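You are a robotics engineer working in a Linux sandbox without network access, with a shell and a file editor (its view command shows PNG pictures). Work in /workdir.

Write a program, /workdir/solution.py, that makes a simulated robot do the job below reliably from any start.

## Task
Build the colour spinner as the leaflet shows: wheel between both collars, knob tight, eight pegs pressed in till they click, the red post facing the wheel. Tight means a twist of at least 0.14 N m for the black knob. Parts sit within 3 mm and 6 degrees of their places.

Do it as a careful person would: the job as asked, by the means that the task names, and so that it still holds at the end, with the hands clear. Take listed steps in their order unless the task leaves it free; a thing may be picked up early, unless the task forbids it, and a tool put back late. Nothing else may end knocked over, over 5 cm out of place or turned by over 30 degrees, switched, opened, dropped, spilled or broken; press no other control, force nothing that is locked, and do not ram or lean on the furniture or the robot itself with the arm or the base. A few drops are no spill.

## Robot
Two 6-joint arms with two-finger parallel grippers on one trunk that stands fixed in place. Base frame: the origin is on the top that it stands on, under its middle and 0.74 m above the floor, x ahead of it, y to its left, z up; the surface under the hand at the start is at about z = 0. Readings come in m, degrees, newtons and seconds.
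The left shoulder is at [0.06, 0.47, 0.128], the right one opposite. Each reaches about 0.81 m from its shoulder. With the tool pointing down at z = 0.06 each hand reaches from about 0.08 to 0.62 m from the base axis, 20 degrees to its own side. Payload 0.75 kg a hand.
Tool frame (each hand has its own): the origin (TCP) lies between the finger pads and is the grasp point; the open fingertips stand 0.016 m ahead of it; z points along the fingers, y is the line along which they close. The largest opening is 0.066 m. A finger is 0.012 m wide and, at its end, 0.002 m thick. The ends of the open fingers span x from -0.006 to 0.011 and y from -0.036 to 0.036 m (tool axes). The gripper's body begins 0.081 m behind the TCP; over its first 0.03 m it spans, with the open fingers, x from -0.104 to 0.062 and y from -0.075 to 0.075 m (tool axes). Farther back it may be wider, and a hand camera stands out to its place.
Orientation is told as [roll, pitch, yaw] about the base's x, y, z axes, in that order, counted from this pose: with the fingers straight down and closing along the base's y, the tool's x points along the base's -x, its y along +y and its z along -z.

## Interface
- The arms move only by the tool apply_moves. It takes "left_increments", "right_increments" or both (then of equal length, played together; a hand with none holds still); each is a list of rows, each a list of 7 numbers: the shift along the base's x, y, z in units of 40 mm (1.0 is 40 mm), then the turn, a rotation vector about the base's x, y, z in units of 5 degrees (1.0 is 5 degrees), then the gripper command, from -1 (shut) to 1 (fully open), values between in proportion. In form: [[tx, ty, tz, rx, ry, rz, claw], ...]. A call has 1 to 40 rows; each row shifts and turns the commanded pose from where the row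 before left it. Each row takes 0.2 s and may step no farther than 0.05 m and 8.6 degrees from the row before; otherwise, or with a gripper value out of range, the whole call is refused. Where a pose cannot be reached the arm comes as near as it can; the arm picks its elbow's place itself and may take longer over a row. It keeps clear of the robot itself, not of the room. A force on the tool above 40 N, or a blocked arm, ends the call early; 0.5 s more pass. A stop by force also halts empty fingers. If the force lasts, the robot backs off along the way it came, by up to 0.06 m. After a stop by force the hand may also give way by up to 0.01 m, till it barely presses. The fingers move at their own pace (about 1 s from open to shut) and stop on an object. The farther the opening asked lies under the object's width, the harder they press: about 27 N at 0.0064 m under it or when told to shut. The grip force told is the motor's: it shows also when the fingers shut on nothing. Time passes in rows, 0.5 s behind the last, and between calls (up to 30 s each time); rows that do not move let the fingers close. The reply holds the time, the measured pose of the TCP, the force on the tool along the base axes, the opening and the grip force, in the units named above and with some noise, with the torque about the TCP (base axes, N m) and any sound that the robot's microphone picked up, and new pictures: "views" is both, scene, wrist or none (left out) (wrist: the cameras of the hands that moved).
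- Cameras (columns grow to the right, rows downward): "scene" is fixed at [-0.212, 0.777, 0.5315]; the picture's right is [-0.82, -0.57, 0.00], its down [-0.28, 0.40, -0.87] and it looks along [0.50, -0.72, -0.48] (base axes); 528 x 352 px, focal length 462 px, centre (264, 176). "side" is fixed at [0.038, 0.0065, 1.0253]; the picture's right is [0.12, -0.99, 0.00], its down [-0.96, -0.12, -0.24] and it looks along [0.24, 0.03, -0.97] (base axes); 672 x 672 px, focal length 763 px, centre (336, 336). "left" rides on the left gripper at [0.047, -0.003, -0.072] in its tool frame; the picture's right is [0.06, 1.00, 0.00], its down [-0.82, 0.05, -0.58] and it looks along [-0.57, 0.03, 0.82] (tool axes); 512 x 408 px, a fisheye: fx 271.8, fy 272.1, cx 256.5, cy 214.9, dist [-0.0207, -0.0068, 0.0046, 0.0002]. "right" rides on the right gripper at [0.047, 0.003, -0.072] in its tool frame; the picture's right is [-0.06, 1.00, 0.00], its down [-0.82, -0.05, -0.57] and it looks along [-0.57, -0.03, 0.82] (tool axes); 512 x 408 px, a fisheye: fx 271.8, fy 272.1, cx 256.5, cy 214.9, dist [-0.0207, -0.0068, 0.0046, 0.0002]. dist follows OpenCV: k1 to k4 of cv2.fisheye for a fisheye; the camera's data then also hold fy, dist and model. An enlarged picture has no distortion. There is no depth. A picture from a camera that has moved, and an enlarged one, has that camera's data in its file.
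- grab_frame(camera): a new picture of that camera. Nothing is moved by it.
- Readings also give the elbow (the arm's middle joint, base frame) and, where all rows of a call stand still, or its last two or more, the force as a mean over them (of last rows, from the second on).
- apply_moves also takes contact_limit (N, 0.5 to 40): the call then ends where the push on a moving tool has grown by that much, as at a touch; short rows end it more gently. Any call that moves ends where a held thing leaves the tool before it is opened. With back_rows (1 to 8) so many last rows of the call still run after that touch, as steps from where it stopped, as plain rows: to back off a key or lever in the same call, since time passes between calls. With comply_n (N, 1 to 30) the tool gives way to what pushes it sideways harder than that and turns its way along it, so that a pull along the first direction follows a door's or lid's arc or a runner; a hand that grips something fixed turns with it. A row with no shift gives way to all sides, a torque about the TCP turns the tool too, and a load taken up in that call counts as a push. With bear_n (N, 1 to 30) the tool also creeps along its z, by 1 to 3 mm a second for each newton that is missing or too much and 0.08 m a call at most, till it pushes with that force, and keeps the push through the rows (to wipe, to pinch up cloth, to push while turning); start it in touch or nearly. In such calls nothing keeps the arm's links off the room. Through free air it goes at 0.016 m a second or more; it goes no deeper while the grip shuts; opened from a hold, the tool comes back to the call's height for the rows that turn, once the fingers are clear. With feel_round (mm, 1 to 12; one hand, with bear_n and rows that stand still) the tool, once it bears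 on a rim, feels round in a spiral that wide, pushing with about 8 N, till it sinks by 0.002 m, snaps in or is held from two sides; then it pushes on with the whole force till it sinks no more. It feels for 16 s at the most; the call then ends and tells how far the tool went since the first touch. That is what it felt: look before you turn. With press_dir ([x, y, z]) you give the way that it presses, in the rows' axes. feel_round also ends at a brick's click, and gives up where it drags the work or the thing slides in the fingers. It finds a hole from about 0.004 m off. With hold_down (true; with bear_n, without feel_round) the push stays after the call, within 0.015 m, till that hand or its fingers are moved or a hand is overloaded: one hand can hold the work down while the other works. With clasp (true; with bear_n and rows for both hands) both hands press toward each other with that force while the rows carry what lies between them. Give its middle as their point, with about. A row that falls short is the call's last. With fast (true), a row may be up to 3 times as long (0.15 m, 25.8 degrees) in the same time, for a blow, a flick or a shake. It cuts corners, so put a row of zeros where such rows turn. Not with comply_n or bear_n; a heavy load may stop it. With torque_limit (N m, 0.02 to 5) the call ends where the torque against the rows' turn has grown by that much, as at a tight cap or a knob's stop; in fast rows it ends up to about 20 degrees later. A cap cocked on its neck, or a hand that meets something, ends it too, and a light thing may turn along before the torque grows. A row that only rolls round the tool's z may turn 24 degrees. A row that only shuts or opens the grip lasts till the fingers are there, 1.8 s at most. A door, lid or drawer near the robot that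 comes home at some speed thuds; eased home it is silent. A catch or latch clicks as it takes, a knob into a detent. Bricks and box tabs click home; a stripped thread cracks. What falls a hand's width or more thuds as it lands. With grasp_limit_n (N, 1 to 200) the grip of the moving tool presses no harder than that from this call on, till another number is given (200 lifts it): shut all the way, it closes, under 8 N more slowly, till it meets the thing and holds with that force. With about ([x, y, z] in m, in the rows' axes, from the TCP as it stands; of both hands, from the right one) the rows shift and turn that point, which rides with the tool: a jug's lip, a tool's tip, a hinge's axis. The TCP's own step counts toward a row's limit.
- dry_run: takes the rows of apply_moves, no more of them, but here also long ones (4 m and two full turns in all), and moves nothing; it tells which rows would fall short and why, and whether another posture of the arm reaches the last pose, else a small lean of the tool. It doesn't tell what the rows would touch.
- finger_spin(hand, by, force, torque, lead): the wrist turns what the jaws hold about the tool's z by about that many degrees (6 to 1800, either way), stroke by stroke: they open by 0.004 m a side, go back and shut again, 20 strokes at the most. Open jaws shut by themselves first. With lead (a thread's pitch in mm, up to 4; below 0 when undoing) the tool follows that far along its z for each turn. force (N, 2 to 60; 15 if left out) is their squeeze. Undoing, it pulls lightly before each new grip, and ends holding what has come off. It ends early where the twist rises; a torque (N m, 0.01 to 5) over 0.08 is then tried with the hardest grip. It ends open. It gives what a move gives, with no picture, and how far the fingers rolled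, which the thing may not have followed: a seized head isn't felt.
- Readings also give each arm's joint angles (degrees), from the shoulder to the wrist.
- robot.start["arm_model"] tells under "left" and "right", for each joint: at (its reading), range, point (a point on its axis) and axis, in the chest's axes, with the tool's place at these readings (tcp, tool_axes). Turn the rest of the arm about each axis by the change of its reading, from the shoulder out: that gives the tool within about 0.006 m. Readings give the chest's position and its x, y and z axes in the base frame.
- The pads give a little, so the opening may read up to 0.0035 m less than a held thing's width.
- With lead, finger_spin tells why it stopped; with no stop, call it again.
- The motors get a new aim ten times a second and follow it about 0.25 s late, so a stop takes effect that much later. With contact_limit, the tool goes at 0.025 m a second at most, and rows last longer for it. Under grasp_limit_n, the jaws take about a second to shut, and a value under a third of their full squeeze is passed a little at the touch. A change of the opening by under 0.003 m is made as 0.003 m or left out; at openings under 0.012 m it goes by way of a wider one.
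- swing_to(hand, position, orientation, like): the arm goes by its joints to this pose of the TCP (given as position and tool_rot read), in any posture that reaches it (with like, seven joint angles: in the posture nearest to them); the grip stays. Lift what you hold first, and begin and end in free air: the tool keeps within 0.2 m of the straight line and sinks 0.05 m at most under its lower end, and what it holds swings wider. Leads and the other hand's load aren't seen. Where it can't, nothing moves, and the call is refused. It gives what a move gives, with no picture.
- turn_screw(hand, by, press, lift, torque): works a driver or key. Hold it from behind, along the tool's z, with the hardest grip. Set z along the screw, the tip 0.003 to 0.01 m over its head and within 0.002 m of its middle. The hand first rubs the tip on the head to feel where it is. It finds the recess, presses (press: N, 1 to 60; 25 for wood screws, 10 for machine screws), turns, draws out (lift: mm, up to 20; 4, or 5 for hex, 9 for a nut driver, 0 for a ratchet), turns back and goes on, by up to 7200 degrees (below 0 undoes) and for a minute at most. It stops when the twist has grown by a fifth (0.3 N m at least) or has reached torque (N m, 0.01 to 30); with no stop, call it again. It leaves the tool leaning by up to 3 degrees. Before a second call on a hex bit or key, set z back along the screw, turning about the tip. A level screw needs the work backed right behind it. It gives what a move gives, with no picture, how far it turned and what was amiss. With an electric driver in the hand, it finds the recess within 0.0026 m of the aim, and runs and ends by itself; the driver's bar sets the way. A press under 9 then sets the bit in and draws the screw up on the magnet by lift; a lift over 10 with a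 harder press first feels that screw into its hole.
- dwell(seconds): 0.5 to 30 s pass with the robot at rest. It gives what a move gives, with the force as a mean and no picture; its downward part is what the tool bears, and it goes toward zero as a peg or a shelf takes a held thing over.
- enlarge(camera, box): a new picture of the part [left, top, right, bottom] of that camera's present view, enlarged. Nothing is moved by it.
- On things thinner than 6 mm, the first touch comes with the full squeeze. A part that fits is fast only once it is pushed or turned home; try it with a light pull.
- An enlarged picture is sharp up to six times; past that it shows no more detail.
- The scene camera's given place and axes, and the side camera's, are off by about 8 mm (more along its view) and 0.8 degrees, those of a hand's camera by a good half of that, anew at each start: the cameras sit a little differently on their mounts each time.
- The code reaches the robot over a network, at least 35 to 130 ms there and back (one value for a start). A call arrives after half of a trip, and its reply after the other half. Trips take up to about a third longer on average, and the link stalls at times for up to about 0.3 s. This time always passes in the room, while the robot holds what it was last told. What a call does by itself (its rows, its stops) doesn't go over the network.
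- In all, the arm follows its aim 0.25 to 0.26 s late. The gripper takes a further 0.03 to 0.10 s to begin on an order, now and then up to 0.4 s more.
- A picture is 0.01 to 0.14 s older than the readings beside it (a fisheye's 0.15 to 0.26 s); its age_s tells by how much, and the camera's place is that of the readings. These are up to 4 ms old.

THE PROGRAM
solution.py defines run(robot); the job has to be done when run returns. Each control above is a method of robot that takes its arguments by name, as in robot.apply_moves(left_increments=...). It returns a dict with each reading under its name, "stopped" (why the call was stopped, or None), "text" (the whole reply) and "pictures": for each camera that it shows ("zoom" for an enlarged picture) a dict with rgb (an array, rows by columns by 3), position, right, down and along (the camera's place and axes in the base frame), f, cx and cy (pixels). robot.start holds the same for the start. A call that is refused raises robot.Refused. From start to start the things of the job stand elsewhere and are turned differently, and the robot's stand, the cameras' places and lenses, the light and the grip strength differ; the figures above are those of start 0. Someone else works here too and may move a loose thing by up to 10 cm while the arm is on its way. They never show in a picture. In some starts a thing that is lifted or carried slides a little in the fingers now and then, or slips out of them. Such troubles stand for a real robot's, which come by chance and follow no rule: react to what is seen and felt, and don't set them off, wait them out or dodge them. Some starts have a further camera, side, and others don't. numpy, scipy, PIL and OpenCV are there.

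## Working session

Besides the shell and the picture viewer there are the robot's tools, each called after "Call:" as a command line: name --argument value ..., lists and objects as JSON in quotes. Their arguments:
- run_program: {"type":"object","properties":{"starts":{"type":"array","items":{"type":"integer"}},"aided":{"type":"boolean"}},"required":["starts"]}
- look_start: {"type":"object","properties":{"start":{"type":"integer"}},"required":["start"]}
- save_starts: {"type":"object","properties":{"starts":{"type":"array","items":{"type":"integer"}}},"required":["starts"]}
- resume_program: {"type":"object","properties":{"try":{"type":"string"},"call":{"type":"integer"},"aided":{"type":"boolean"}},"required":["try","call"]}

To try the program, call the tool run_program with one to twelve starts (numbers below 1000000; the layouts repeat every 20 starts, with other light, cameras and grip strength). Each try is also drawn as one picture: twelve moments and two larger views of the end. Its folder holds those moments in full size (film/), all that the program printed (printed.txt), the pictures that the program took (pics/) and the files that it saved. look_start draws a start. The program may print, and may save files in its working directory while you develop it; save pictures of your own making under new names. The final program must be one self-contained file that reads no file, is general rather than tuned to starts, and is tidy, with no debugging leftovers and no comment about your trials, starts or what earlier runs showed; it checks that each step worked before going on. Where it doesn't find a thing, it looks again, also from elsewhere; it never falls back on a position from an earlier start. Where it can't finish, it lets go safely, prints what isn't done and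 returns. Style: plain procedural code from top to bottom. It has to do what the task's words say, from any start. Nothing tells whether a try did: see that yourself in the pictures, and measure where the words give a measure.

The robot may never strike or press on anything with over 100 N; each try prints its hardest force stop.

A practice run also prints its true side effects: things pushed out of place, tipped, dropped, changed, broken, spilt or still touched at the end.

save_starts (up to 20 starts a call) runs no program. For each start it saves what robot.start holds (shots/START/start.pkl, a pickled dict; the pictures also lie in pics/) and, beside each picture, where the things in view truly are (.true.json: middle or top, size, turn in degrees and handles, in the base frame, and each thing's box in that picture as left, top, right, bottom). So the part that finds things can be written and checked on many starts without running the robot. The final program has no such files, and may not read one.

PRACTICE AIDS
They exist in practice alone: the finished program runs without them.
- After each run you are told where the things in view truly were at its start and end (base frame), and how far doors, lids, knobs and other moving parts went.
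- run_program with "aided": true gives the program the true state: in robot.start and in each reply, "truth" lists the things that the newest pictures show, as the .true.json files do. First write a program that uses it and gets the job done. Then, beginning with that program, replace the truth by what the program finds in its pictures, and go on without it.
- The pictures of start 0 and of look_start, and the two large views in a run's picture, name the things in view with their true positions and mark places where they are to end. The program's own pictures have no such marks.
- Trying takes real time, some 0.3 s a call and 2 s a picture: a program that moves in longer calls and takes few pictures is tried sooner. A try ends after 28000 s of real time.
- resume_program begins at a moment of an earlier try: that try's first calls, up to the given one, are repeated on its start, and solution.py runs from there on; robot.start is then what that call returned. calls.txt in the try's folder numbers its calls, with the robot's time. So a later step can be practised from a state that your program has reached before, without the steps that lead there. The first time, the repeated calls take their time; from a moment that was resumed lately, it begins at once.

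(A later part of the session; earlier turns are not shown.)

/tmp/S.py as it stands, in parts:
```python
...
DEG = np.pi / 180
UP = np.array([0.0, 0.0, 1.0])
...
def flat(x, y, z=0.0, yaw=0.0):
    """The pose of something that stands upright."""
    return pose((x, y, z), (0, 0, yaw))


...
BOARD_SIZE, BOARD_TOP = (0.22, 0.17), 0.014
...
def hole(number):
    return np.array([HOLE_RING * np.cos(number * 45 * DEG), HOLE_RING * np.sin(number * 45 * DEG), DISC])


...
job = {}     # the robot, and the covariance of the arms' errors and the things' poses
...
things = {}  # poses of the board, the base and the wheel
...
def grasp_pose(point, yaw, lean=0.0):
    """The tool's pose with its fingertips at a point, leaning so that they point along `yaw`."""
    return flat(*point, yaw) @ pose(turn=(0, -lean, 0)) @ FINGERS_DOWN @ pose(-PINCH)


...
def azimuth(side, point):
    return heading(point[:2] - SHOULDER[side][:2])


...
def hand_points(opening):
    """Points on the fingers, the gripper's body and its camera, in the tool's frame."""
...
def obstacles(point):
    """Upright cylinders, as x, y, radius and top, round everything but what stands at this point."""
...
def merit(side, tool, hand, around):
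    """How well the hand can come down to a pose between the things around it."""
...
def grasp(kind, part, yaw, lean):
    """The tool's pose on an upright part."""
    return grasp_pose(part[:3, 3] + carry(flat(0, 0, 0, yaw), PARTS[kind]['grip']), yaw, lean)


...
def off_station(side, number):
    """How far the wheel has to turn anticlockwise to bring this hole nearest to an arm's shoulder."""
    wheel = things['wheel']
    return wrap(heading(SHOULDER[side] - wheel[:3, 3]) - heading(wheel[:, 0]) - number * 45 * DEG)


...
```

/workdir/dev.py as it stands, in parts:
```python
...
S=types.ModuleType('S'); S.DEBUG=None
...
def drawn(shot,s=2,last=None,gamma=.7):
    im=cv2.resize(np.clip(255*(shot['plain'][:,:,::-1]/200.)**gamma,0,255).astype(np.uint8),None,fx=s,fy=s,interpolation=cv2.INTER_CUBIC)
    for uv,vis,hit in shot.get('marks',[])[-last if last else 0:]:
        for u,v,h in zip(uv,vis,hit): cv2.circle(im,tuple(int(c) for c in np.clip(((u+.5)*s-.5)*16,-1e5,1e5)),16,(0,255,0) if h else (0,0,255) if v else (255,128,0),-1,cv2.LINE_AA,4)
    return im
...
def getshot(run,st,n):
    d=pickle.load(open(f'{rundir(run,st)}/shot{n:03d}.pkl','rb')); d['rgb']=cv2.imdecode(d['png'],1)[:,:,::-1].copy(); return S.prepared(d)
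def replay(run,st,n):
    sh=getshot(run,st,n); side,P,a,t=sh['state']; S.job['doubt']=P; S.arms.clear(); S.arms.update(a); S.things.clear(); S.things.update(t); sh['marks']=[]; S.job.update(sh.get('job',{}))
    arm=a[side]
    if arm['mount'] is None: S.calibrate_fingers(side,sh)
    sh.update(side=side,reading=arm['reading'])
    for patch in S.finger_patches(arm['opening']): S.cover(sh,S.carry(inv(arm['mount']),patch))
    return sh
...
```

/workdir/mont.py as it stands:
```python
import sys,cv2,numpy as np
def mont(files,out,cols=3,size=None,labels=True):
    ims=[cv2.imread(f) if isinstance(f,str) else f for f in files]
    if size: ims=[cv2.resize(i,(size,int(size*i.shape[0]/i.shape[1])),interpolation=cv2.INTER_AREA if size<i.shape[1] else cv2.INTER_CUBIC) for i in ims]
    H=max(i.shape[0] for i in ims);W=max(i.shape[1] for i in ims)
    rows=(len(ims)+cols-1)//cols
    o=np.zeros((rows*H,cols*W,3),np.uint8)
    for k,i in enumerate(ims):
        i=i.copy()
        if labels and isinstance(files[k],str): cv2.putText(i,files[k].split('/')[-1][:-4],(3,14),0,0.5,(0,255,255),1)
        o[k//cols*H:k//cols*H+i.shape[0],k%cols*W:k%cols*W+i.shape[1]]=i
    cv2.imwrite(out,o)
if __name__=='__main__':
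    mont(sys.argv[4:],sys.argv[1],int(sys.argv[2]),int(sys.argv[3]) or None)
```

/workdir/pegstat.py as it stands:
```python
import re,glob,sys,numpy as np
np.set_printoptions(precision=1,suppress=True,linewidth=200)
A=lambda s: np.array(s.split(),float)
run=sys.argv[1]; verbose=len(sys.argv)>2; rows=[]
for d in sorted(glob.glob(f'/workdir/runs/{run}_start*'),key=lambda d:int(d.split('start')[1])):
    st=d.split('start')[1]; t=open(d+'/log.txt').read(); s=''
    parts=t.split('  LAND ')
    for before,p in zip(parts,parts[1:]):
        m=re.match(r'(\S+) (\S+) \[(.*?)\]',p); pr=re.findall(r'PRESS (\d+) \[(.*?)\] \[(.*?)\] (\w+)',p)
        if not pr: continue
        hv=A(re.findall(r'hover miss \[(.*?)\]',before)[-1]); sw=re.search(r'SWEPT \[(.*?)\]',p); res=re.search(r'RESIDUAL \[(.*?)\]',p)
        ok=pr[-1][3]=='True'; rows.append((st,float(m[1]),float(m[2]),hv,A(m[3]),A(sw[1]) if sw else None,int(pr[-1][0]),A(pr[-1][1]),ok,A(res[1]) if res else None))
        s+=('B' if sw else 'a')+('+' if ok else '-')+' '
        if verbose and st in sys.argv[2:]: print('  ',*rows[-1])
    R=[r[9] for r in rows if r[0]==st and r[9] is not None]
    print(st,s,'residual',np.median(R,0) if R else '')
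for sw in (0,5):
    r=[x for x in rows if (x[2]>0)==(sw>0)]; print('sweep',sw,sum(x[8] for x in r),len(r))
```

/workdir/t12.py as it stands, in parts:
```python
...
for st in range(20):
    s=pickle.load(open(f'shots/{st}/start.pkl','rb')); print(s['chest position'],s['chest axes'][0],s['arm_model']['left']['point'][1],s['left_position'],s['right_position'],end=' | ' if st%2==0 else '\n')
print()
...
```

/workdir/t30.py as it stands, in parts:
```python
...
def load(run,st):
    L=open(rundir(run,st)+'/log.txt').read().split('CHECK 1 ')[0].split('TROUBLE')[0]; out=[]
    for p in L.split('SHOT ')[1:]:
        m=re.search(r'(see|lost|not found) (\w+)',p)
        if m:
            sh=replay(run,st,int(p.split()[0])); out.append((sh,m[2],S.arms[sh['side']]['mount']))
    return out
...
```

```bash
cd /workdir && python3 - <<'E'
from dev import *
I=[drawn(getshot(23,st,n),2,1) for st,n in ((5,12),(5,14),(5,192),(5,193),(1,36),(1,88),(3,140),(10,105))]
mont(I,'v/a.png',4,500)
E
grep -n "SHOT\|TROUBLE" runs/023_start1/log.txt | sed -n 88,104p | tr '\n' ' '; echo; grep -B12 -m1 "no loose" runs/023_start1/log.txt | grep -v "  move" | cut -c1-100;  grep -B40 -m1 "no loose" runs/023_start10/log.txt | grep SHOT; grep -B40 "no loose" runs/023_start3/log.txt | grep SHOT | tr '\n' ' '; grep -B40 "no loose peg\|out of reach" runs/023_start5/log.txt | grep SHOT | tr '\n' ' '
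```

```text
610:SHOT 87 right 616:SHOT 88 right 620:SHOT 89 right 626:SHOT 90 right 629:SHOT 91 right 634:SHOT 92 right 640:SHOT 93 right 658:SHOT 94 right 667:SHOT 95 right 673:SHOT 96 right 679:SHOT 97 right 684:SHOT 98 right 688:SHOT 99 right 693:SHOT 100 left 698:TROUBLE no loose peg is to be found 703:SHOT 101 right 708:SHOT 102 right 
   spot post [332.6 -43.8  14.2] 2 0.81
SHOT 99 right
see board 0.56 87 [ 0.3  0.3 -0.1] [ 0.  -0.   0.1] at [ 285.  -131.8    0.3] -88.8 err [ 0.2  0.1 -
   spot post [332.8 -43.9  14.2] 2 0.78
SHOT 100 left
see base 0.93 96 [-0.1  0.3  0. ] [-0.  -0.  -0.1] at [248.  133.5   0.1] 11.6 err [-0.4  0.1 -0.5  
   spot peg [262.5  67.   47.1] -0 1.00
   spot peg [298.2 106.   47.1] 0 0.90
   spot post [333.3 -43.2  14.3] -90 0.97
TROUBLE no loose peg is to be found
SHOT 101 right
SHOT 102 right
SHOT 103 right
SHOT 104 right
SHOT 105 right
SHOT 106 left
SHOT 103 right SHOT 104 right SHOT 105 right SHOT 106 right SHOT 107 right SHOT 108 right SHOT 109 left SHOT 142 right SHOT 143 right SHOT 144 right SHOT 145 right SHOT 146 right SHOT 147 right SHOT 148 right SHOT 149 left SHOT 151 right SHOT 152 right SHOT 153 right SHOT 154 right SHOT 155 right SHOT 156 right SHOT 157 right SHOT 158 right SHOT 159 left SHOT 160 right SHOT 161 right SHOT 162 right SHOT 163 right SHOT 164 right SHOT 165 left SHOT 166 right SHOT 167 right SHOT 168 right SHOT 169 right SHOT 170 left SHOT 171 right SHOT 172 right SHOT 173 right SHOT 174 right SHOT 175 left SHOT 145 right SHOT 146 right SHOT 147 right SHOT 148 right SHOT 149 right SHOT 150 right SHOT 151 right SHOT 152 left SHOT 153 right SHOT 154 right SHOT 155 right SHOT 156 right SHOT 157 right SHOT 158 right SHOT 159 left SHOT 160 right SHOT 161 right SHOT 162 right SHOT 163 right SHOT 164 right SHOT 165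 right SHOT 166 left SHOT 167 right SHOT 168 right SHOT 169 right SHOT 170 right SHOT 171 right SHOT 172 right SHOT 173 left 
```

View /workdir/v/a.png

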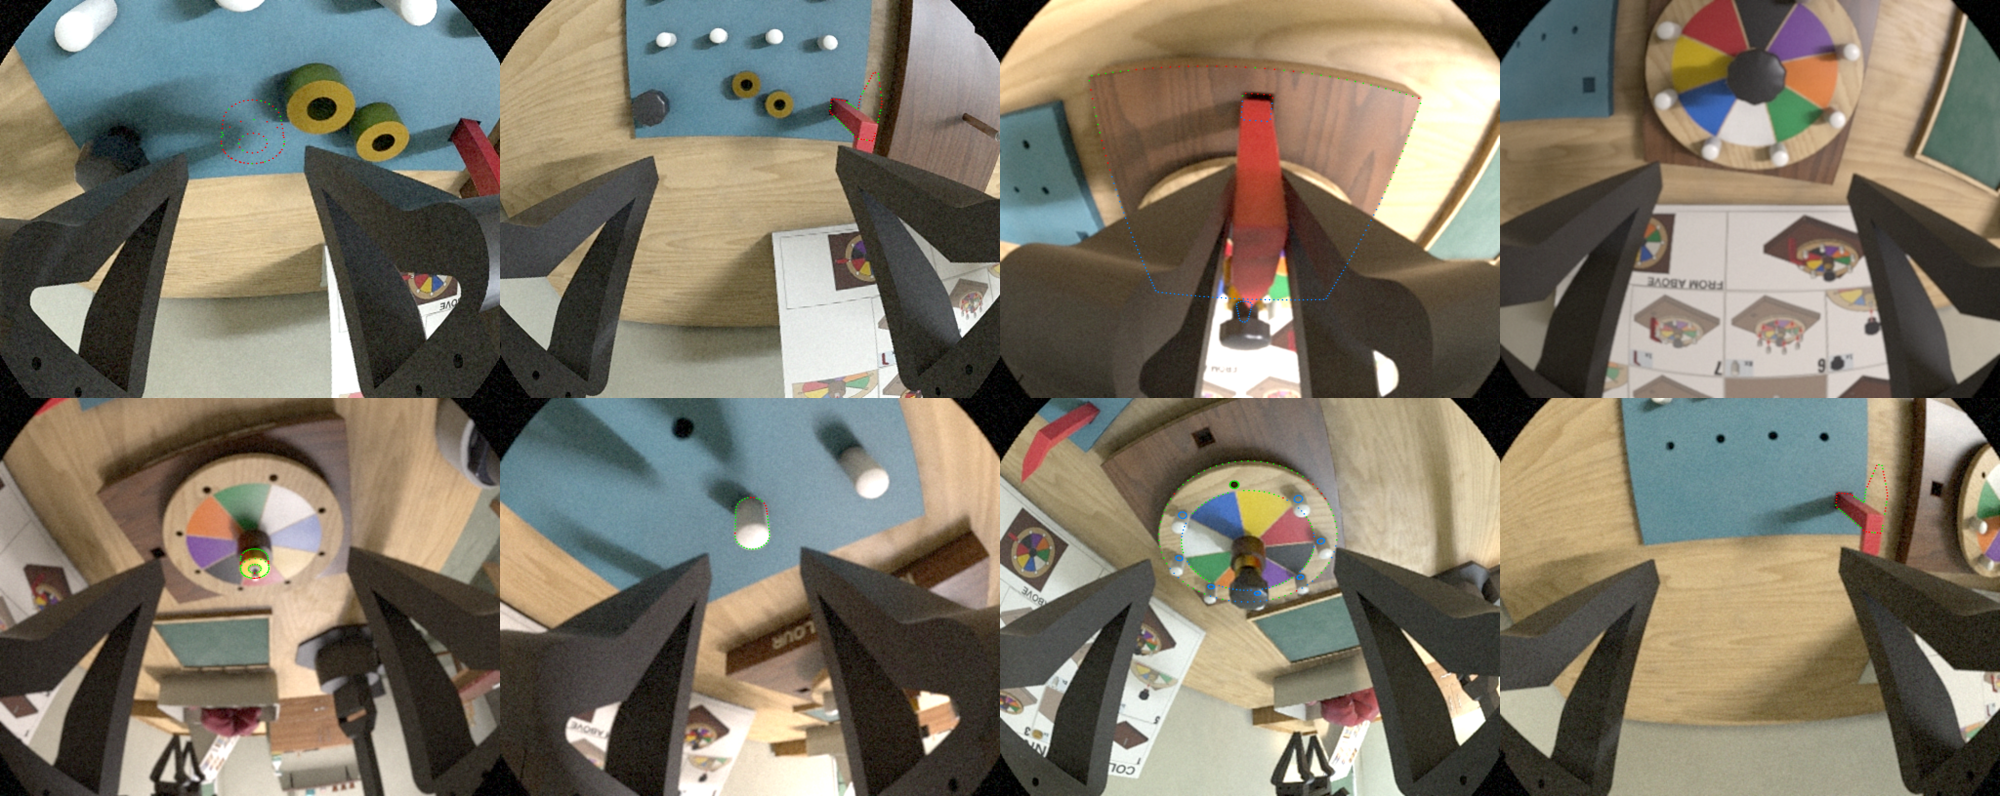

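```bash
cd /workdir && python3 pegstat.py 023 8 4 10 17 | cut -c1-170 | grep -v "^[0-9]* [aB]" | awk '{$1=$1};1' | sed 's/None//g'
```

```text
4 0.6 0.0 [-0.4 0.2 0.9] [ 0.4 -0.5 6.9]  12 [ 0.8 -0.6 -2.7] True [ 1. -0.1 -0.7]
4 2.4 5.0 [-0.5 -0.5 0.3] [-1.7 0.1 6. ] [2.2 0.9 4.1] 12 [ 0.4 -0.5 -3.8] True [ 2.2 -0.1 -2. ]
4 0.6 0.0 [-0.8 0.1 -0.9] [-0.3 -0.1 7.5]  12 [ 0.3 -1.3 -2.2] True [ 0.7 -2.1 -0.3]
4 2.4 5.0 [-0.3 -0. 0.1] [-1.8 0.1 6.3] [ 0.6 -1.3 4.9] 8 [ 0.2 -2.2 -2.1] True [-0.7 -2.7 0. ]
4 0.6 0.0 [-0.5 -0.3 -0.7] [0.3 0.3 6.2]  12 [ 0.6 -0.7 -2.2] True [ 0.2 -0.3 -1.1]
4 2.4 5.0 [0.1 1.1 0.2] [-2.1 0.1 6. ] [0.5 0.7 4.3] 12 [ 0.4 0.5 -3.3] True [ 1.6 1. -1.6]
4 0.6 0.0 [-0.1 0.5 0.7] [-0.3 0.1 5.9]  18 [ 0.2 -0.5 5. ] False 
4 2.4 5.0 [-0.8 -0.2 0.3] [-1.8 -0.6 6.2] [-0. -0.7 4.2] 8 [-0.2 -0.9 -2.8] True 
4 2.4 5.0 [ 0.8 0.8 -0.2] [-2.4 0.1 7.3] [1.2 0.1 6.7] 8 [ 3.5 -0.2 6.1] False 
4 1.6 0.0 [-0.6 -0.3 -1.3] [-2.2 1.3 6.3]  8 [-2.6 1.7 5.6] False 
4 2.4 5.0 [1. 0.1 1.8] [-1.9 1. 6.3] [-0. 0.6 5.9] 8 [1.7 0.6 5.6] False 
4 0.6 0.0 [ 0.3 -0.4 -0.2] [-1.6 0.4 6. ]  8 [-2.4 0.6 5.6] False 
4 2.4 5.0 [0.7 0.2 0.2] [-2.8 1.3 6. ] [1.4 0.3 5.5] 8 [0.5 0.7 5.4] False 
4 2.4 5.0 [ 0.4 -0.4 -1.5] [-2.9 1.1 5.8] [-0.6 0.7 5.7] 8 [-0.6 0.8 5.3] False 
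4 1.6 0.0 [-1. -0.3 -0. ] [-1.8 -0.2 5.7]  18 [-1.2 0.6 4.9] False 
4 2.4 5.0 [ 0.5 -0.1 -1.1] [-2.1 2.2 5.9] [ 1.5 -0.6 5.6] 8 [-1.9 0.5 -2.8] True 
6 residual
7 residual
8 0.6 0.0 [ 0.6 -0.1 0.1] [-0.3 -0.3 6.6]  12 [ 0.2 -0.8 -2. ] True [0.2 0.3 0.3]
8 2.4 5.0 [-1.1 -0.1 -1.8] [-1.5 -1. 7.1] [ 3.1 -0.4 6.7] 8 [ 4.1 -0.2 6.3] False 
8 1.6 0.0 [0. 0.5 1. ] [-1.1 -0.6 6.9]  8 [ 0.3 -1.2 6.5] False 
8 2.4 5.0 [-0.5 -0.4 0.4] [-0.4 -0.6 6.6] [ 3.6 -0.7 6.7] 8 [ 4.9 -1.3 6.3] False 
8 0.6 0.0 [ 0.2 -0.4 0.2] [ 0.3 -1.3 6.8]  8 [ 1.3 -1.7 6.2] False 
8 2.4 5.0 [1.2 0. 1.9] [-1.1 -0.2 6.9] [-0.7 -1.7 5. ] 8 [-0.7 -2.3 -2. ] True [ 0.2 -3. 0.1]
8 0.6 0.0 [ 0.4 -0.1 -1.7] [-0.2 -0.2 6.9]  12 [-0.3 -0.6 -2. ] True [ 0.5 -0.5 -1.8]
8 2.4 5.0 [ 0.8 -0.3 0.8] [-2.1 -0.7 6.6] [-0.1 -0.6 4.8] 12 [-0.1 -0.5 -2.2] True 
8 0.6 0.0 [0.2 0.1 0.6] [-0.5 -0.4 6. ]  8 [ 0.3 -0.3 5.7] False 
8 2.4 5.0 [-0.3 -0.5 0.6] [-3.3 -0.8 6.2] [ 3.2 -0.9 6.7] 8 [ 4.1 -1.1 6. ] False 
8 -0.4 0.0 [-1. -0.3 -6.5] [ 0.7 -0.7 11.1]  18 [1.4 0.4 5.2] False 
8 2.4 5.0 [0.2 0.6 2.1] [-2. 1.5 8.2] [2.1 3.2 6.9] 15 [ 2.4 2.3 -2.8] True [ 0.5 0.1 -0.1]
8 2.4 5.0 [-1.3 -0.4 -1.7] [ 1.2 -0.3 14.6] [ 3.2 -4.3 7.2] 8 [ 4.6 -4.5 6.7] False 
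8 1.6 0.0 [ 0. -0.7 0.1] [-1.5 -1. 6.5]  8 [0.3 0. 6.1] False 
8 2.4 5.0 [-0.6 0.2 0.3] [-0.1 -0.3 6.8] [ 3.3 -0.6 6.6] 8 [ 5.1 -0.2 5.9] False 
8 0.6 0.0 [1. 0. 0.6] [-0.4 -0.3 6. ]  8 [0.9 0.7 5.8] False 
8 2.4 5.0 [ 0.7 -0.3 1.5] [-1.9 -1.2 6.3] [1.2 0.7 5.3] 12 [ 1.5 0.8 -2.2] True [ 0.4 -0.6 -0.6]
8 0.6 0.0 [0.5 0.4 0.9] [-0.5 -0. 6.7]  12 [-0.1 -0.9 -1.8] True [ 0.8 -1. 0.9]
8 2.4 5.0 [-0. 0.8 -1.8] [-2.1 -0.3 7.5] [ 2.1 -0.1 6.3] 8 [2.6 0.4 5.6] False 
8 1.6 0.0 [-0.4 0.4 0.9] [-0.7 -0.1 6. ]  12 [-0.1 -0.8 -2.4] True [ 1.5 -0.8 -1.9]
10 0.6 0.0 [ 0.1 -0.4 -0.5] [ 0.1 -0.9 6.7]  8 [ 0. -1.5 6.4] False 
10 2.4 5.0 [ 0.2 -0.7 0.7] [-1.7 -0.6 6.1] [ 1.7 -0.8 6.2] 8 [ 2. -0.8 5.8] False 
10 -0.4 0.0 [-0.4 0.2 -0.5] [-0.2 0.1 6.4]  12 [ 0.1 -0.3 -2.7] True [ 0.2 -0.1 1.1]
10 2.4 5.0 [ 0.3 0.2 -0.1] [-2.1 -0.1 7.3] [-0.5 -0.4 5.1] 8 [-0.4 -0.5 -1.1] True [ 0.2 -0.9 0.3]
10 0.6 0.0 [ 0.5 -0.6 0.9] [ 0.1 -1. 6.7]  12 [ 0.1 -1.5 -2.5] True [ 0.6 -1.9 -0.7]
10 2.4 5.0 [-0.2 -0.2 -0. ] [-1.8 -0.3 6.4] [-0. -0.6 3.8] 12 [ 0.2 -0.9 -2.8] True [ 1.1 -1.4 -1.5]
17 0.6 0.0 [ 0.2 0.2 -0.2] [-0. -0.1 6.7]  12 [ 0.4 -0.3 -1.8] True [ 0.4 0.1 -0.1]
17 2.4 5.0 [ 0.3 0.2 -0.7] [-1.3 -0.3 6.2] [2.5 0.2 6.1] 8 [3.7 0.9 5.8] False 
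17 1.6 0.0 [-0.1 -0.2 -0.3] [-0.9 -0.1 6.4]  8 [ 0.5 -0.3 5.7] False 
17 2.4 5.0 [ 0.5 -0.2 1. ] [-2.1 -0.8 5.8] [ 0.5 -0.7 4.1] 12 [ 0.5 -0.5 -2.7] True [ 1.2 -0.6 -0.9]
17 0.6 0.0 [-1.2 -0.4 -1.9] [ 0.8 -0.8 7.6]  8 [ 1.8 -0.8 6.2] False 
17 2.4 5.0 [ 0.2 -0.3 0.5] [-1.2 -0.7 6.3] [ 3.9 -1.3 6.3] 8 [ 4.7 -1.4 6.1] False 
17 -0.4 0.0 [-0.2 -0.3 -0.4] [-0.2 -0.4 6.9]  12 [-0.4 -0.8 -2.1] True [ 0.7 -0.5 -0.1]
17 2.4 5.0 [0.6 0. 0. ] [-1.9 -0.3 6.4] [-0.3 0.9 5.5] 12 [-0.5 0.5 -2.5] True 
17 0.6 0.0 [ 0.3 -0.1 -1.8] [-0. -0.6 7.2]  12 [-1.4 -1.6 -3.3] True [ 8.8 3.3 -0.9]
17 2.4 5.0 [3.6 2.4 7.5] [ 1.8 1.5 24.9] [ 4.2 -5.6 6.2] 18 [ 4. -9.7 -3.2] False 
sweep 0 28 47
sweep 5 31 50
```

```bash
cd /workdir && python3 - <<'E'
from dev import *
import pickle
d=pickle.load(open(glob.glob('shots/0/start.pkl')[0],'rb'))
for j in d['arm_model']['right']['joints'] if 'joints' in d['arm_model']['right'] else d['arm_model']['right'].items(): print(j if not isinstance(j,dict) else j['range'],end=' ')
print()
for st,n in ((1,87),(2,58),(10,90)):
    sh=replay(23,st,n); W=S.things['wheel']; print(st,W[:2,3],S.job['pegs']); S.job['pegs']=[]
    hand=hand_points(0.031)
    for side in ('right','left'):
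        k=min(range(8),key=lambda k:abs(S.off_station(side,k))); p=W@flat(*hole(k)); around=S.obstacles(p[:3,3]); out=[]
        for L in (-55,-50,-45,-40,-35,40,45,50,55,60,65):
            m,y=max((S.merit(side,S.grasp('peg',p,S.azimuth(side,p[:3,3])+y*DEG,L*DEG),hand,around),y) for y in range(-180,180,10)); out.append('%d:%.1f@%d'%(L,m,y))
        print('  ',side,*out)
    # lying pick on an empty board
    S.job['loose']={}; p=S.things['board']@flat(0,0.02,BOARD_TOP); around=S.obstacles(p[:3,3])
    for side in ('right','left'):
      for L in (-35,-30,-25,35,40,45,50):
        print('     ',side,L,' '.join('%4.1f'%max(-9,S.merit(side,grasp_pose(p[:3,3]+0.005*UP,y*DEG,L*DEG),hand,around)) for y in range(-180,180,20))) if st==1 else 0
E
```

```text
('at', [38.65, 0.23, 0.0, 81.01, 0.13, 99.89, 38.43]) ('range', [[-175.0, 175.0], [-104.0, 70.0], [0.0, 0.0], [2.0, 178.0], [-175.0, 175.0], [-105.0, 126.0], [-175.0, 175.0]]) ('point', [[0.06, -0.47, -0.048], [0.06, -0.47, 0.0], [0.06, -0.47, 0.0], [0.1074, -0.4321, 0.2998], [0.2618, -0.3086, 0.3303], [0.339, -0.2469, 0.3455], [0.3373, -0.248, 0.2408]]) ('axis', [[0.0, 0.0, 1.0], [-0.6245, 0.781, 0.0], [0.0, 0.0, 0.0], [-0.6245, 0.781, 0.0], [0.7719, 0.6172, 0.1524], [-0.6248, 0.7808, 0.0023], [-0.0167, -0.0104, -0.9998]]) ('slides', [False, False, False, False, False, False, False]) ('tcp', [0.3357, -0.249, 0.1458]) ('tool_axes', [[-0.9999, -0.0033, 0.016], [-0.0035, 0.9999, -0.0104], [-0.0159, -0.0104, -0.9998]]) 
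1 [0.23 0.13] [2, 1, 0]
   right -55:0.1@-110 -50:0.4@-100 -45:0.5@-110 -40:0.7@-110 -35:0.8@-110 40:0.7@30 45:0.5@80 50:0.3@80 55:0.2@80 60:0.1@80 65:-0.0@80
   left -55:0.4@110 -50:0.5@70 -45:0.7@70 -40:0.9@80 -35:0.9@80 40:0.8@-100 45:0.6@-110 50:0.5@-110 55:0.3@-110 60:0.2@-100 65:0.1@-100
      right -35  0.8  0.6 -0.3 -0.5  0.2  0.8  0.8  0.9  0.9  0.9  0.8  0.3  0.2  0.6  0.9  0.9  0.9  0.9
      right -30  0.8  0.6  0.0 -0.1  0.4  0.8  0.9  0.9  0.9  0.9  0.9  0.9  0.9  1.0  0.9  0.9  0.9  0.9
      right -25  0.9  0.8  0.3 -0.3  0.6  0.8  0.9  0.9  0.9  0.9  1.0  1.0  1.0  1.0  0.9  0.9  0.9  0.9
      right 35  0.9  0.9 -0.1 -0.8  0.2  0.9  0.8  0.8  0.8  0.8  0.6 -0.1 -0.3  0.3  0.8  0.8  0.8  0.8
      right 40  0.7  0.3 -0.3 -0.9 -0.0  0.7  0.7  0.7  0.7  0.7  0.5 -0.4 -0.9  0.1  0.7  0.7  0.7  0.7
      right 45  0.6 -0.4 -1.2 -9.0 -0.8  0.2  0.6  0.5 -0.1  0.2 -0.3 -9.0 -9.0 -0.8  0.3  0.5  0.5  0.6
      right 50  0.2 -1.1 -9.0 -9.0 -9.0 -0.4  0.4 -0.1 -0.8 -0.7 -1.0 -9.0 -9.0 -9.0 -0.3  0.3  0.4  0.4
      left -35 -9.0 -9.0 -9.0 -9.0 -9.0 -9.0 -9.0 -9.0 -9.0 -9.0 -9.0 -9.0 -0.3  0.8  0.8 -0.4  0.6 -0.4
      left -30 -9.0 -9.0 -9.0 -9.0 -9.0 -9.0 -9.0 -9.0 -9.0 -9.0 -9.0 -9.0 -0.7  0.5  0.6 -0.5  0.7 -0.4
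      left -25 -9.0 -9.0 -9.0 -9.0 -9.0 -9.0 -9.0 -9.0 -9.0 -9.0 -9.0 -9.0 -9.0 -0.1  0.4 -0.6  0.1 -0.8
      left 35 -9.0 -9.0 -9.0 -0.4  0.9  0.9  0.9  0.8 -0.3 -9.0 -9.0 -9.0 -9.0 -9.0 -9.0 -9.0 -9.0 -9.0
      left 40 -9.0 -9.0 -9.0 -0.1  0.7  0.4  0.3  0.3 -0.8 -9.0 -9.0 -9.0 -9.0 -9.0 -9.0 -9.0 -9.0 -9.0
      left 45 -9.0 -9.0 -9.0  0.1  0.6 -0.2 -0.3 -0.2 -9.0 -9.0 -9.0 -9.0 -9.0 -9.0 -9.0 -9.0 -9.0 -9.0
      left 50 -9.0 -9.0 -9.0  0.2  0.4 -0.7 -0.8 -0.6 -9.0 -9.0 -9.0 -9.0 -9.0 -9.0 -9.0 -9.0 -9.0 -9.0
2 [0.33 0.14] []
   right -55:-1.1@160 -50:-0.5@160 -45:-0.2@160 -40:0.2@160 -35:0.7@160 40:0.6@40 45:0.4@60 50:0.3@60 55:0.1@60 60:-0.2@60 65:-0.6@60
   left -55:0.4@60 -50:0.5@50 -45:0.7@50 -40:0.8@60 -35:0.9@60 40:0.8@-130 45:0.6@-130 50:0.4@-130 55:0.3@-120 60:0.2@-120 65:0.1@-110
10 [0.32 0.06] [6, 5, 4]
   right -55:-0.3@-120 -50:0.4@-90 -45:0.5@-90 -40:0.5@-90 -35:0.7@150 40:0.7@90 45:0.6@90 50:0.4@90 55:0.3@90 60:0.1@90 65:0.0@90
   left -55:0.3@70 -50:0.5@60 -45:0.6@60 -40:0.8@60 -35:0.9@60 40:0.7@-130 45:0.6@-120 50:0.4@-120 55:0.3@-110 60:0.1@-110 65:0.0@-100
```

```bash
cd /workdir && grep -n "hover miss \[.*-6.5\]" runs/023_start8/log.txt; sed -n 806,850p runs/023_start8/log.txt | grep -v "spot\|SHOT\|align\|^see" | cut -c1-260 | sed 's/  */ /g; s/M \[[^]]*\]//'; grep STROKE runs/023_start8/log.txt runs/023_start11/log.txt | cut -d: -f2 | tr '\n' ' '
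```

```text
828:   hover miss [-1.  -0.3 -6.5]
 hover miss [-0.3 -0.5 0.6]
 move r 728.7 [262.4 100.9 73.2] miss [-0. -0.9 1.2] [-0. -0.5 0.8 -0. -0.4 0. ] dq [ 0. -0.5 3.5 -0. -3. 0. ] F [ 0.2 2.1 -0.3]  lead [-0.3 -0.3 -0.2 0.3 0.3 -0.4] w 0.0115 29.0 
 LAND 2.4 5.0 [-3.3 -0.8 6.2] [ 0.2 2.1 -0.3]
 move r 730.8 [264.6 107. 73.6] miss [0.6 0.7 3.4] [-0. 0.1 -0.8 0. 0.7 -0.1] dq [ 0. 0.6 -0.3 0. -1.5 -0. ] F [-2.2 -4.8 1.2]  lead [-0.3 0.6 0.4 0.3 -0.8 -0.3] w 0.0115 29.0 
 SWEPT [ 3.2 -0.9 6.7] [-2.2 -4.8 1.2]
 move r 732.0 [265. 108. 72.9] miss [0.4 1.1 5.9] [-0. -0.7 0.2 0.1 -0.4 0.1] dq [ 0. 0.2 0.9 -0. -1.1 0. ] F [-0.6 -1.2 10.2]  lead [-0.3 1.9 0.6 0.4 0.4 -0.5] w 0.0115 29.4 
 PRESS 4 [ 4.3 -0.9 6. ] [-0.6 -1.2 10.2] False
 move r 733.2 [265.1 107.7 72.9] miss [0.5 0.8 5.9] [-0.1 -0.6 0.2 0.1 -0.2 -0. ] dq [ 0. 0.7 -0.2 -0.1 0.4 -0.1] F [-0.3 -1.4 12.2]  lead [-0.3 2.4 0.9 0.2 0.7 -0.4] w 0.0115 28.8 
 PRESS 8 [ 4.1 -1.1 6. ] [-0.3 -1.4 12.2] False
 move r 734.2 [265.7 108.8 73.7] miss [ 0.7 1.1 -0.2] [ 0. 0.3 -0.5 -0.2 0.1 -0. ] dq [ 0. -0. -0.1 0. 0.2 -0. ] F [0.1 0.5 0.5]  lead [-0.4 0.4 0. 0.2 0.1 -0.4] w 0.0115 29.0 
 move r 735.7 [265.9 107.5 87.5] miss [ 0.1 -1.2 -1.1] [-0. -0.2 0.7 -0.2 -0.3 -0.1] dq [ 0. -0.3 -2.4 0. 2.6 -0. ] F [ 0.5 0.8 -1.8]  lead [-0.3 -0.6 -1.1 0.1 0.6 -0.3] w 0.0115 28.7 
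 move r 738.3 [261.5 104.2 85.8] miss [-1.1 0. 0.8] [ 0.1 -0.1 0.1 -0. 0. -0. ] dq [ 0.2 0.8 -1.3 0. 2.4 0.4] F [ 0.2 -0.2 0.9]  lead [-0.5 0.9 0.5 0.3 -0.2 -0.4] w 0.0115 29.3 
 held peg 1.00 [ 0. -0. -0.1] [0. 0.2 0. ] in tool [ 4.4 -0. 20.4] world [262. 104.9 64.9] [0.1 0.2]
 hover miss [6.4 6.3 0.7]
 move r 740.8 [265.4 95.5 78.9] miss [ 0.1 -0.6 -6.1] [-0. 0.4 0.4 0. -0.5 -0.2] dq [-0.6 -2.3 4.4 0.1 -2.3 -0.5] F [0.5 1.8 2. ]  lead [-0.4 0.4 0. 0.3 0.3 -0.2] w 0.0115 29.6 
 held peg 0.88 [ 0.2 0.1 -0.4] [ 0. -0.1 0. ] in tool [ 4.3 0.1 20.9] world [265.9 96.3 57.6] [0.1 0.2]
 hover miss [-1. -0.3 -6.5]
 move r 742.1 [266.4 96.9 78.6] miss [0.5 0.2 6.1] [-0. -0.6 -0.1 0. 0.1 -0. ] dq [ 0. 0.6 0.2 -0. -0.8 0. ] F [-0.3 0. 1.9]  lead [-0.3 1. 0.1 0.3 0.2 -0.2] w 0.0115 28.4 
 LAND -0.4 0.0 [ 0.7 -0.7 11.1] [-0.3 0. 1.9]
 move r 743.5 [265.4 97.4 73. ] miss [-1. 0.5 5.5] [-0.1 -0.2 -0.6 0.5 0.8 -0.2] dq [ 0. 0.3 1.5 -0. -1.9 0. ] F [-1.7 -0.7 6.6]  lead [-0.3 1.2 0.9 -0.1 -0.3 -0. ] w 0.0115 29.2 
 PRESS 4 [0.8 0.4 5.6] [-1.7 -0.7 6.6] False
 move r 744.8 [265.1 98.2 72.7] miss [-1.3 1.3 5.2] [ 0.1 -0.2 -0.5 0.1 0.5 0.3] dq [ 0.1 0.2 0.6 -0.5 -0.8 0.2] F [-1. -0.8 10.7]  lead [0.1 1.7 1. 0.2 0.1 0.1] w 0.0115 28.9 
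 PRESS 8 [1.5 0.9 5.3] [-1. -0.8 10.7] False
 move r 746.0 [265.2 98. 72.7] miss [-1.2 1.1 5.2] [ 0.1 -0.4 -0.3 0.1 0.2 0.2] dq [-0.1 0.2 0.5 -0.1 -0.5 -0.3] F [-0.1 -1.1 13. ]  lead [-0.5 2.4 1. 0.3 0.5 -0.4] w 0.0115 28.7 
 PRESS 12 [1.3 0.8 5.3] [-0.1 -1.1 13. ] False
 move r 747.2 [265.3 98.1 72.6] miss [-1.1 1.2 5.1] [ 0.1 -0.4 -0.1 0.3 0.1 0.1] dq [-0.1 0.4 0.3 -0.1 -0.2 -0.2] F [-1.6 0.7 16.5]  lead [-0.4 2.9 1. 0.3 0.8 -0.3] w 0.0115 28.9 
 PRESS 15 [1.5 0.7 5.2] [-1.6 0.7 16.5] False
 move r 748.5 [265.5 97.9 72.6] miss [-0.9 1. 5. ] [-0.1 -0.5 -0.1 0.7 0. -0.2] dq [-0.1 0.4 0.1 -0.3 -0.1 -0.1] F [ 0.6 -0.4 18.3]  lead [-0.3 3.3 1.1 0. 1. 0. ] w 0.0115 28.9 
 PRESS 18 [1.4 0.4 5.2] [ 0.6 -0.4 18.3] False
 move r 749.5 [266.7 100.3 76.7] miss [1.2 2.5 3.1] [ 0. 0.5 -1.5 -0.2 0.8 -0. ] dq [ 0. -0. -0.1 0. 0.2 -0. ] F [0.8 2.5 0.2]  lead [-0.4 -0.1 0.5 0.2 -0.1 -0.2] w 0.0115 29.3 
 move r 750.9 [267.9 101.2 98. ] miss [1.2 1. 6.3] [-0. -0.2 -0.7 -0.1 0.4 -0.2] dq [ 0. -0.3 -2.3 0. 2.6 -0. ] F [ 0.3 1.6 -0.3]  lead [-0.3 -0.9 -0.3 0.1 0.2 -0. ] w 0.0115 28.9 
 move r 753.1 [265.8 95.4 87.1] miss [ 0.3 -1. 1.7] [-0. -0.4 0.3 -0.1 -0.1 0. ] dq [ 0.2 0.1 2. -0.4 -0.6 0.7] F [0.7 1.4 1.1]  lead [-0.3 0.8 -0.3 0.4 0.4 -0.3] w 0.0115 28.9 
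 held peg 0.92 [-0.2 0. 0.5] [-0. -0.1 -0. ] in tool [ 4.4 0.1 20.4] world [266.2 96.2 66.3] [-0.2 -0.1]
 hover miss [0.2 0.6 2.1]
 move r 755.0 [264.2 93.7 75.2] miss [-0.7 0.6 3.2] [-0. -0.2 -0.2 0.3 0.2 0. ] dq [-0. -0.3 3.5 -0. -3.2 0. ] F [ 1.2 5.3 -1.1]  lead [-0.3 -0.6 -0. 0.1 0.1 0.3] w 0.0115 28.7 
 LAND 2.4 5.0 [-2. 1.5 8.2] [ 1.2 5.3 -1.1]
  STROKE 0 0.04 [329.  120.1  91.1]   STROKE 1 0.02 [330.1 124.1  82.8]   STROKE 2 0.06 [331.  124.4  83.7]   STROKE 3 0.06 [331.  124.4  84.1]   STROKE 4 0.04 [330.7 124.3  84. ]   STROKE 5 0.04 [329.9 124.5  84.3]   STROKE 6 0.07 [330.4 124.4  83.8]   STROKE 7 0.50 [332.4 126.1  85.4]   STROKE 0 0.04 [305.8 131.9  87.1]   STROKE 1 0.06 [305.3 132.4  84.5]   STROKE 2 0.02 [304.3 133.2  83.7]   STROKE 3 0.08 [305.6 132.5  84.7]   STROKE 4 0.09 [306.2 132.5  84.2]   STROKE 5 0.05 [304.8 132.8  84.7]   STROKE 6 0.02 [305.9 132.6  84. ]   STROKE 7 -0.01 [305.2 132.6  83.9]   STROKE 8 0.30 [305.4 132.6  83. ]   STROKE 9 0.21 [303.8 135.   89.2]   STROKE 10 0.40 [302.4 130.7  88.4] 
```

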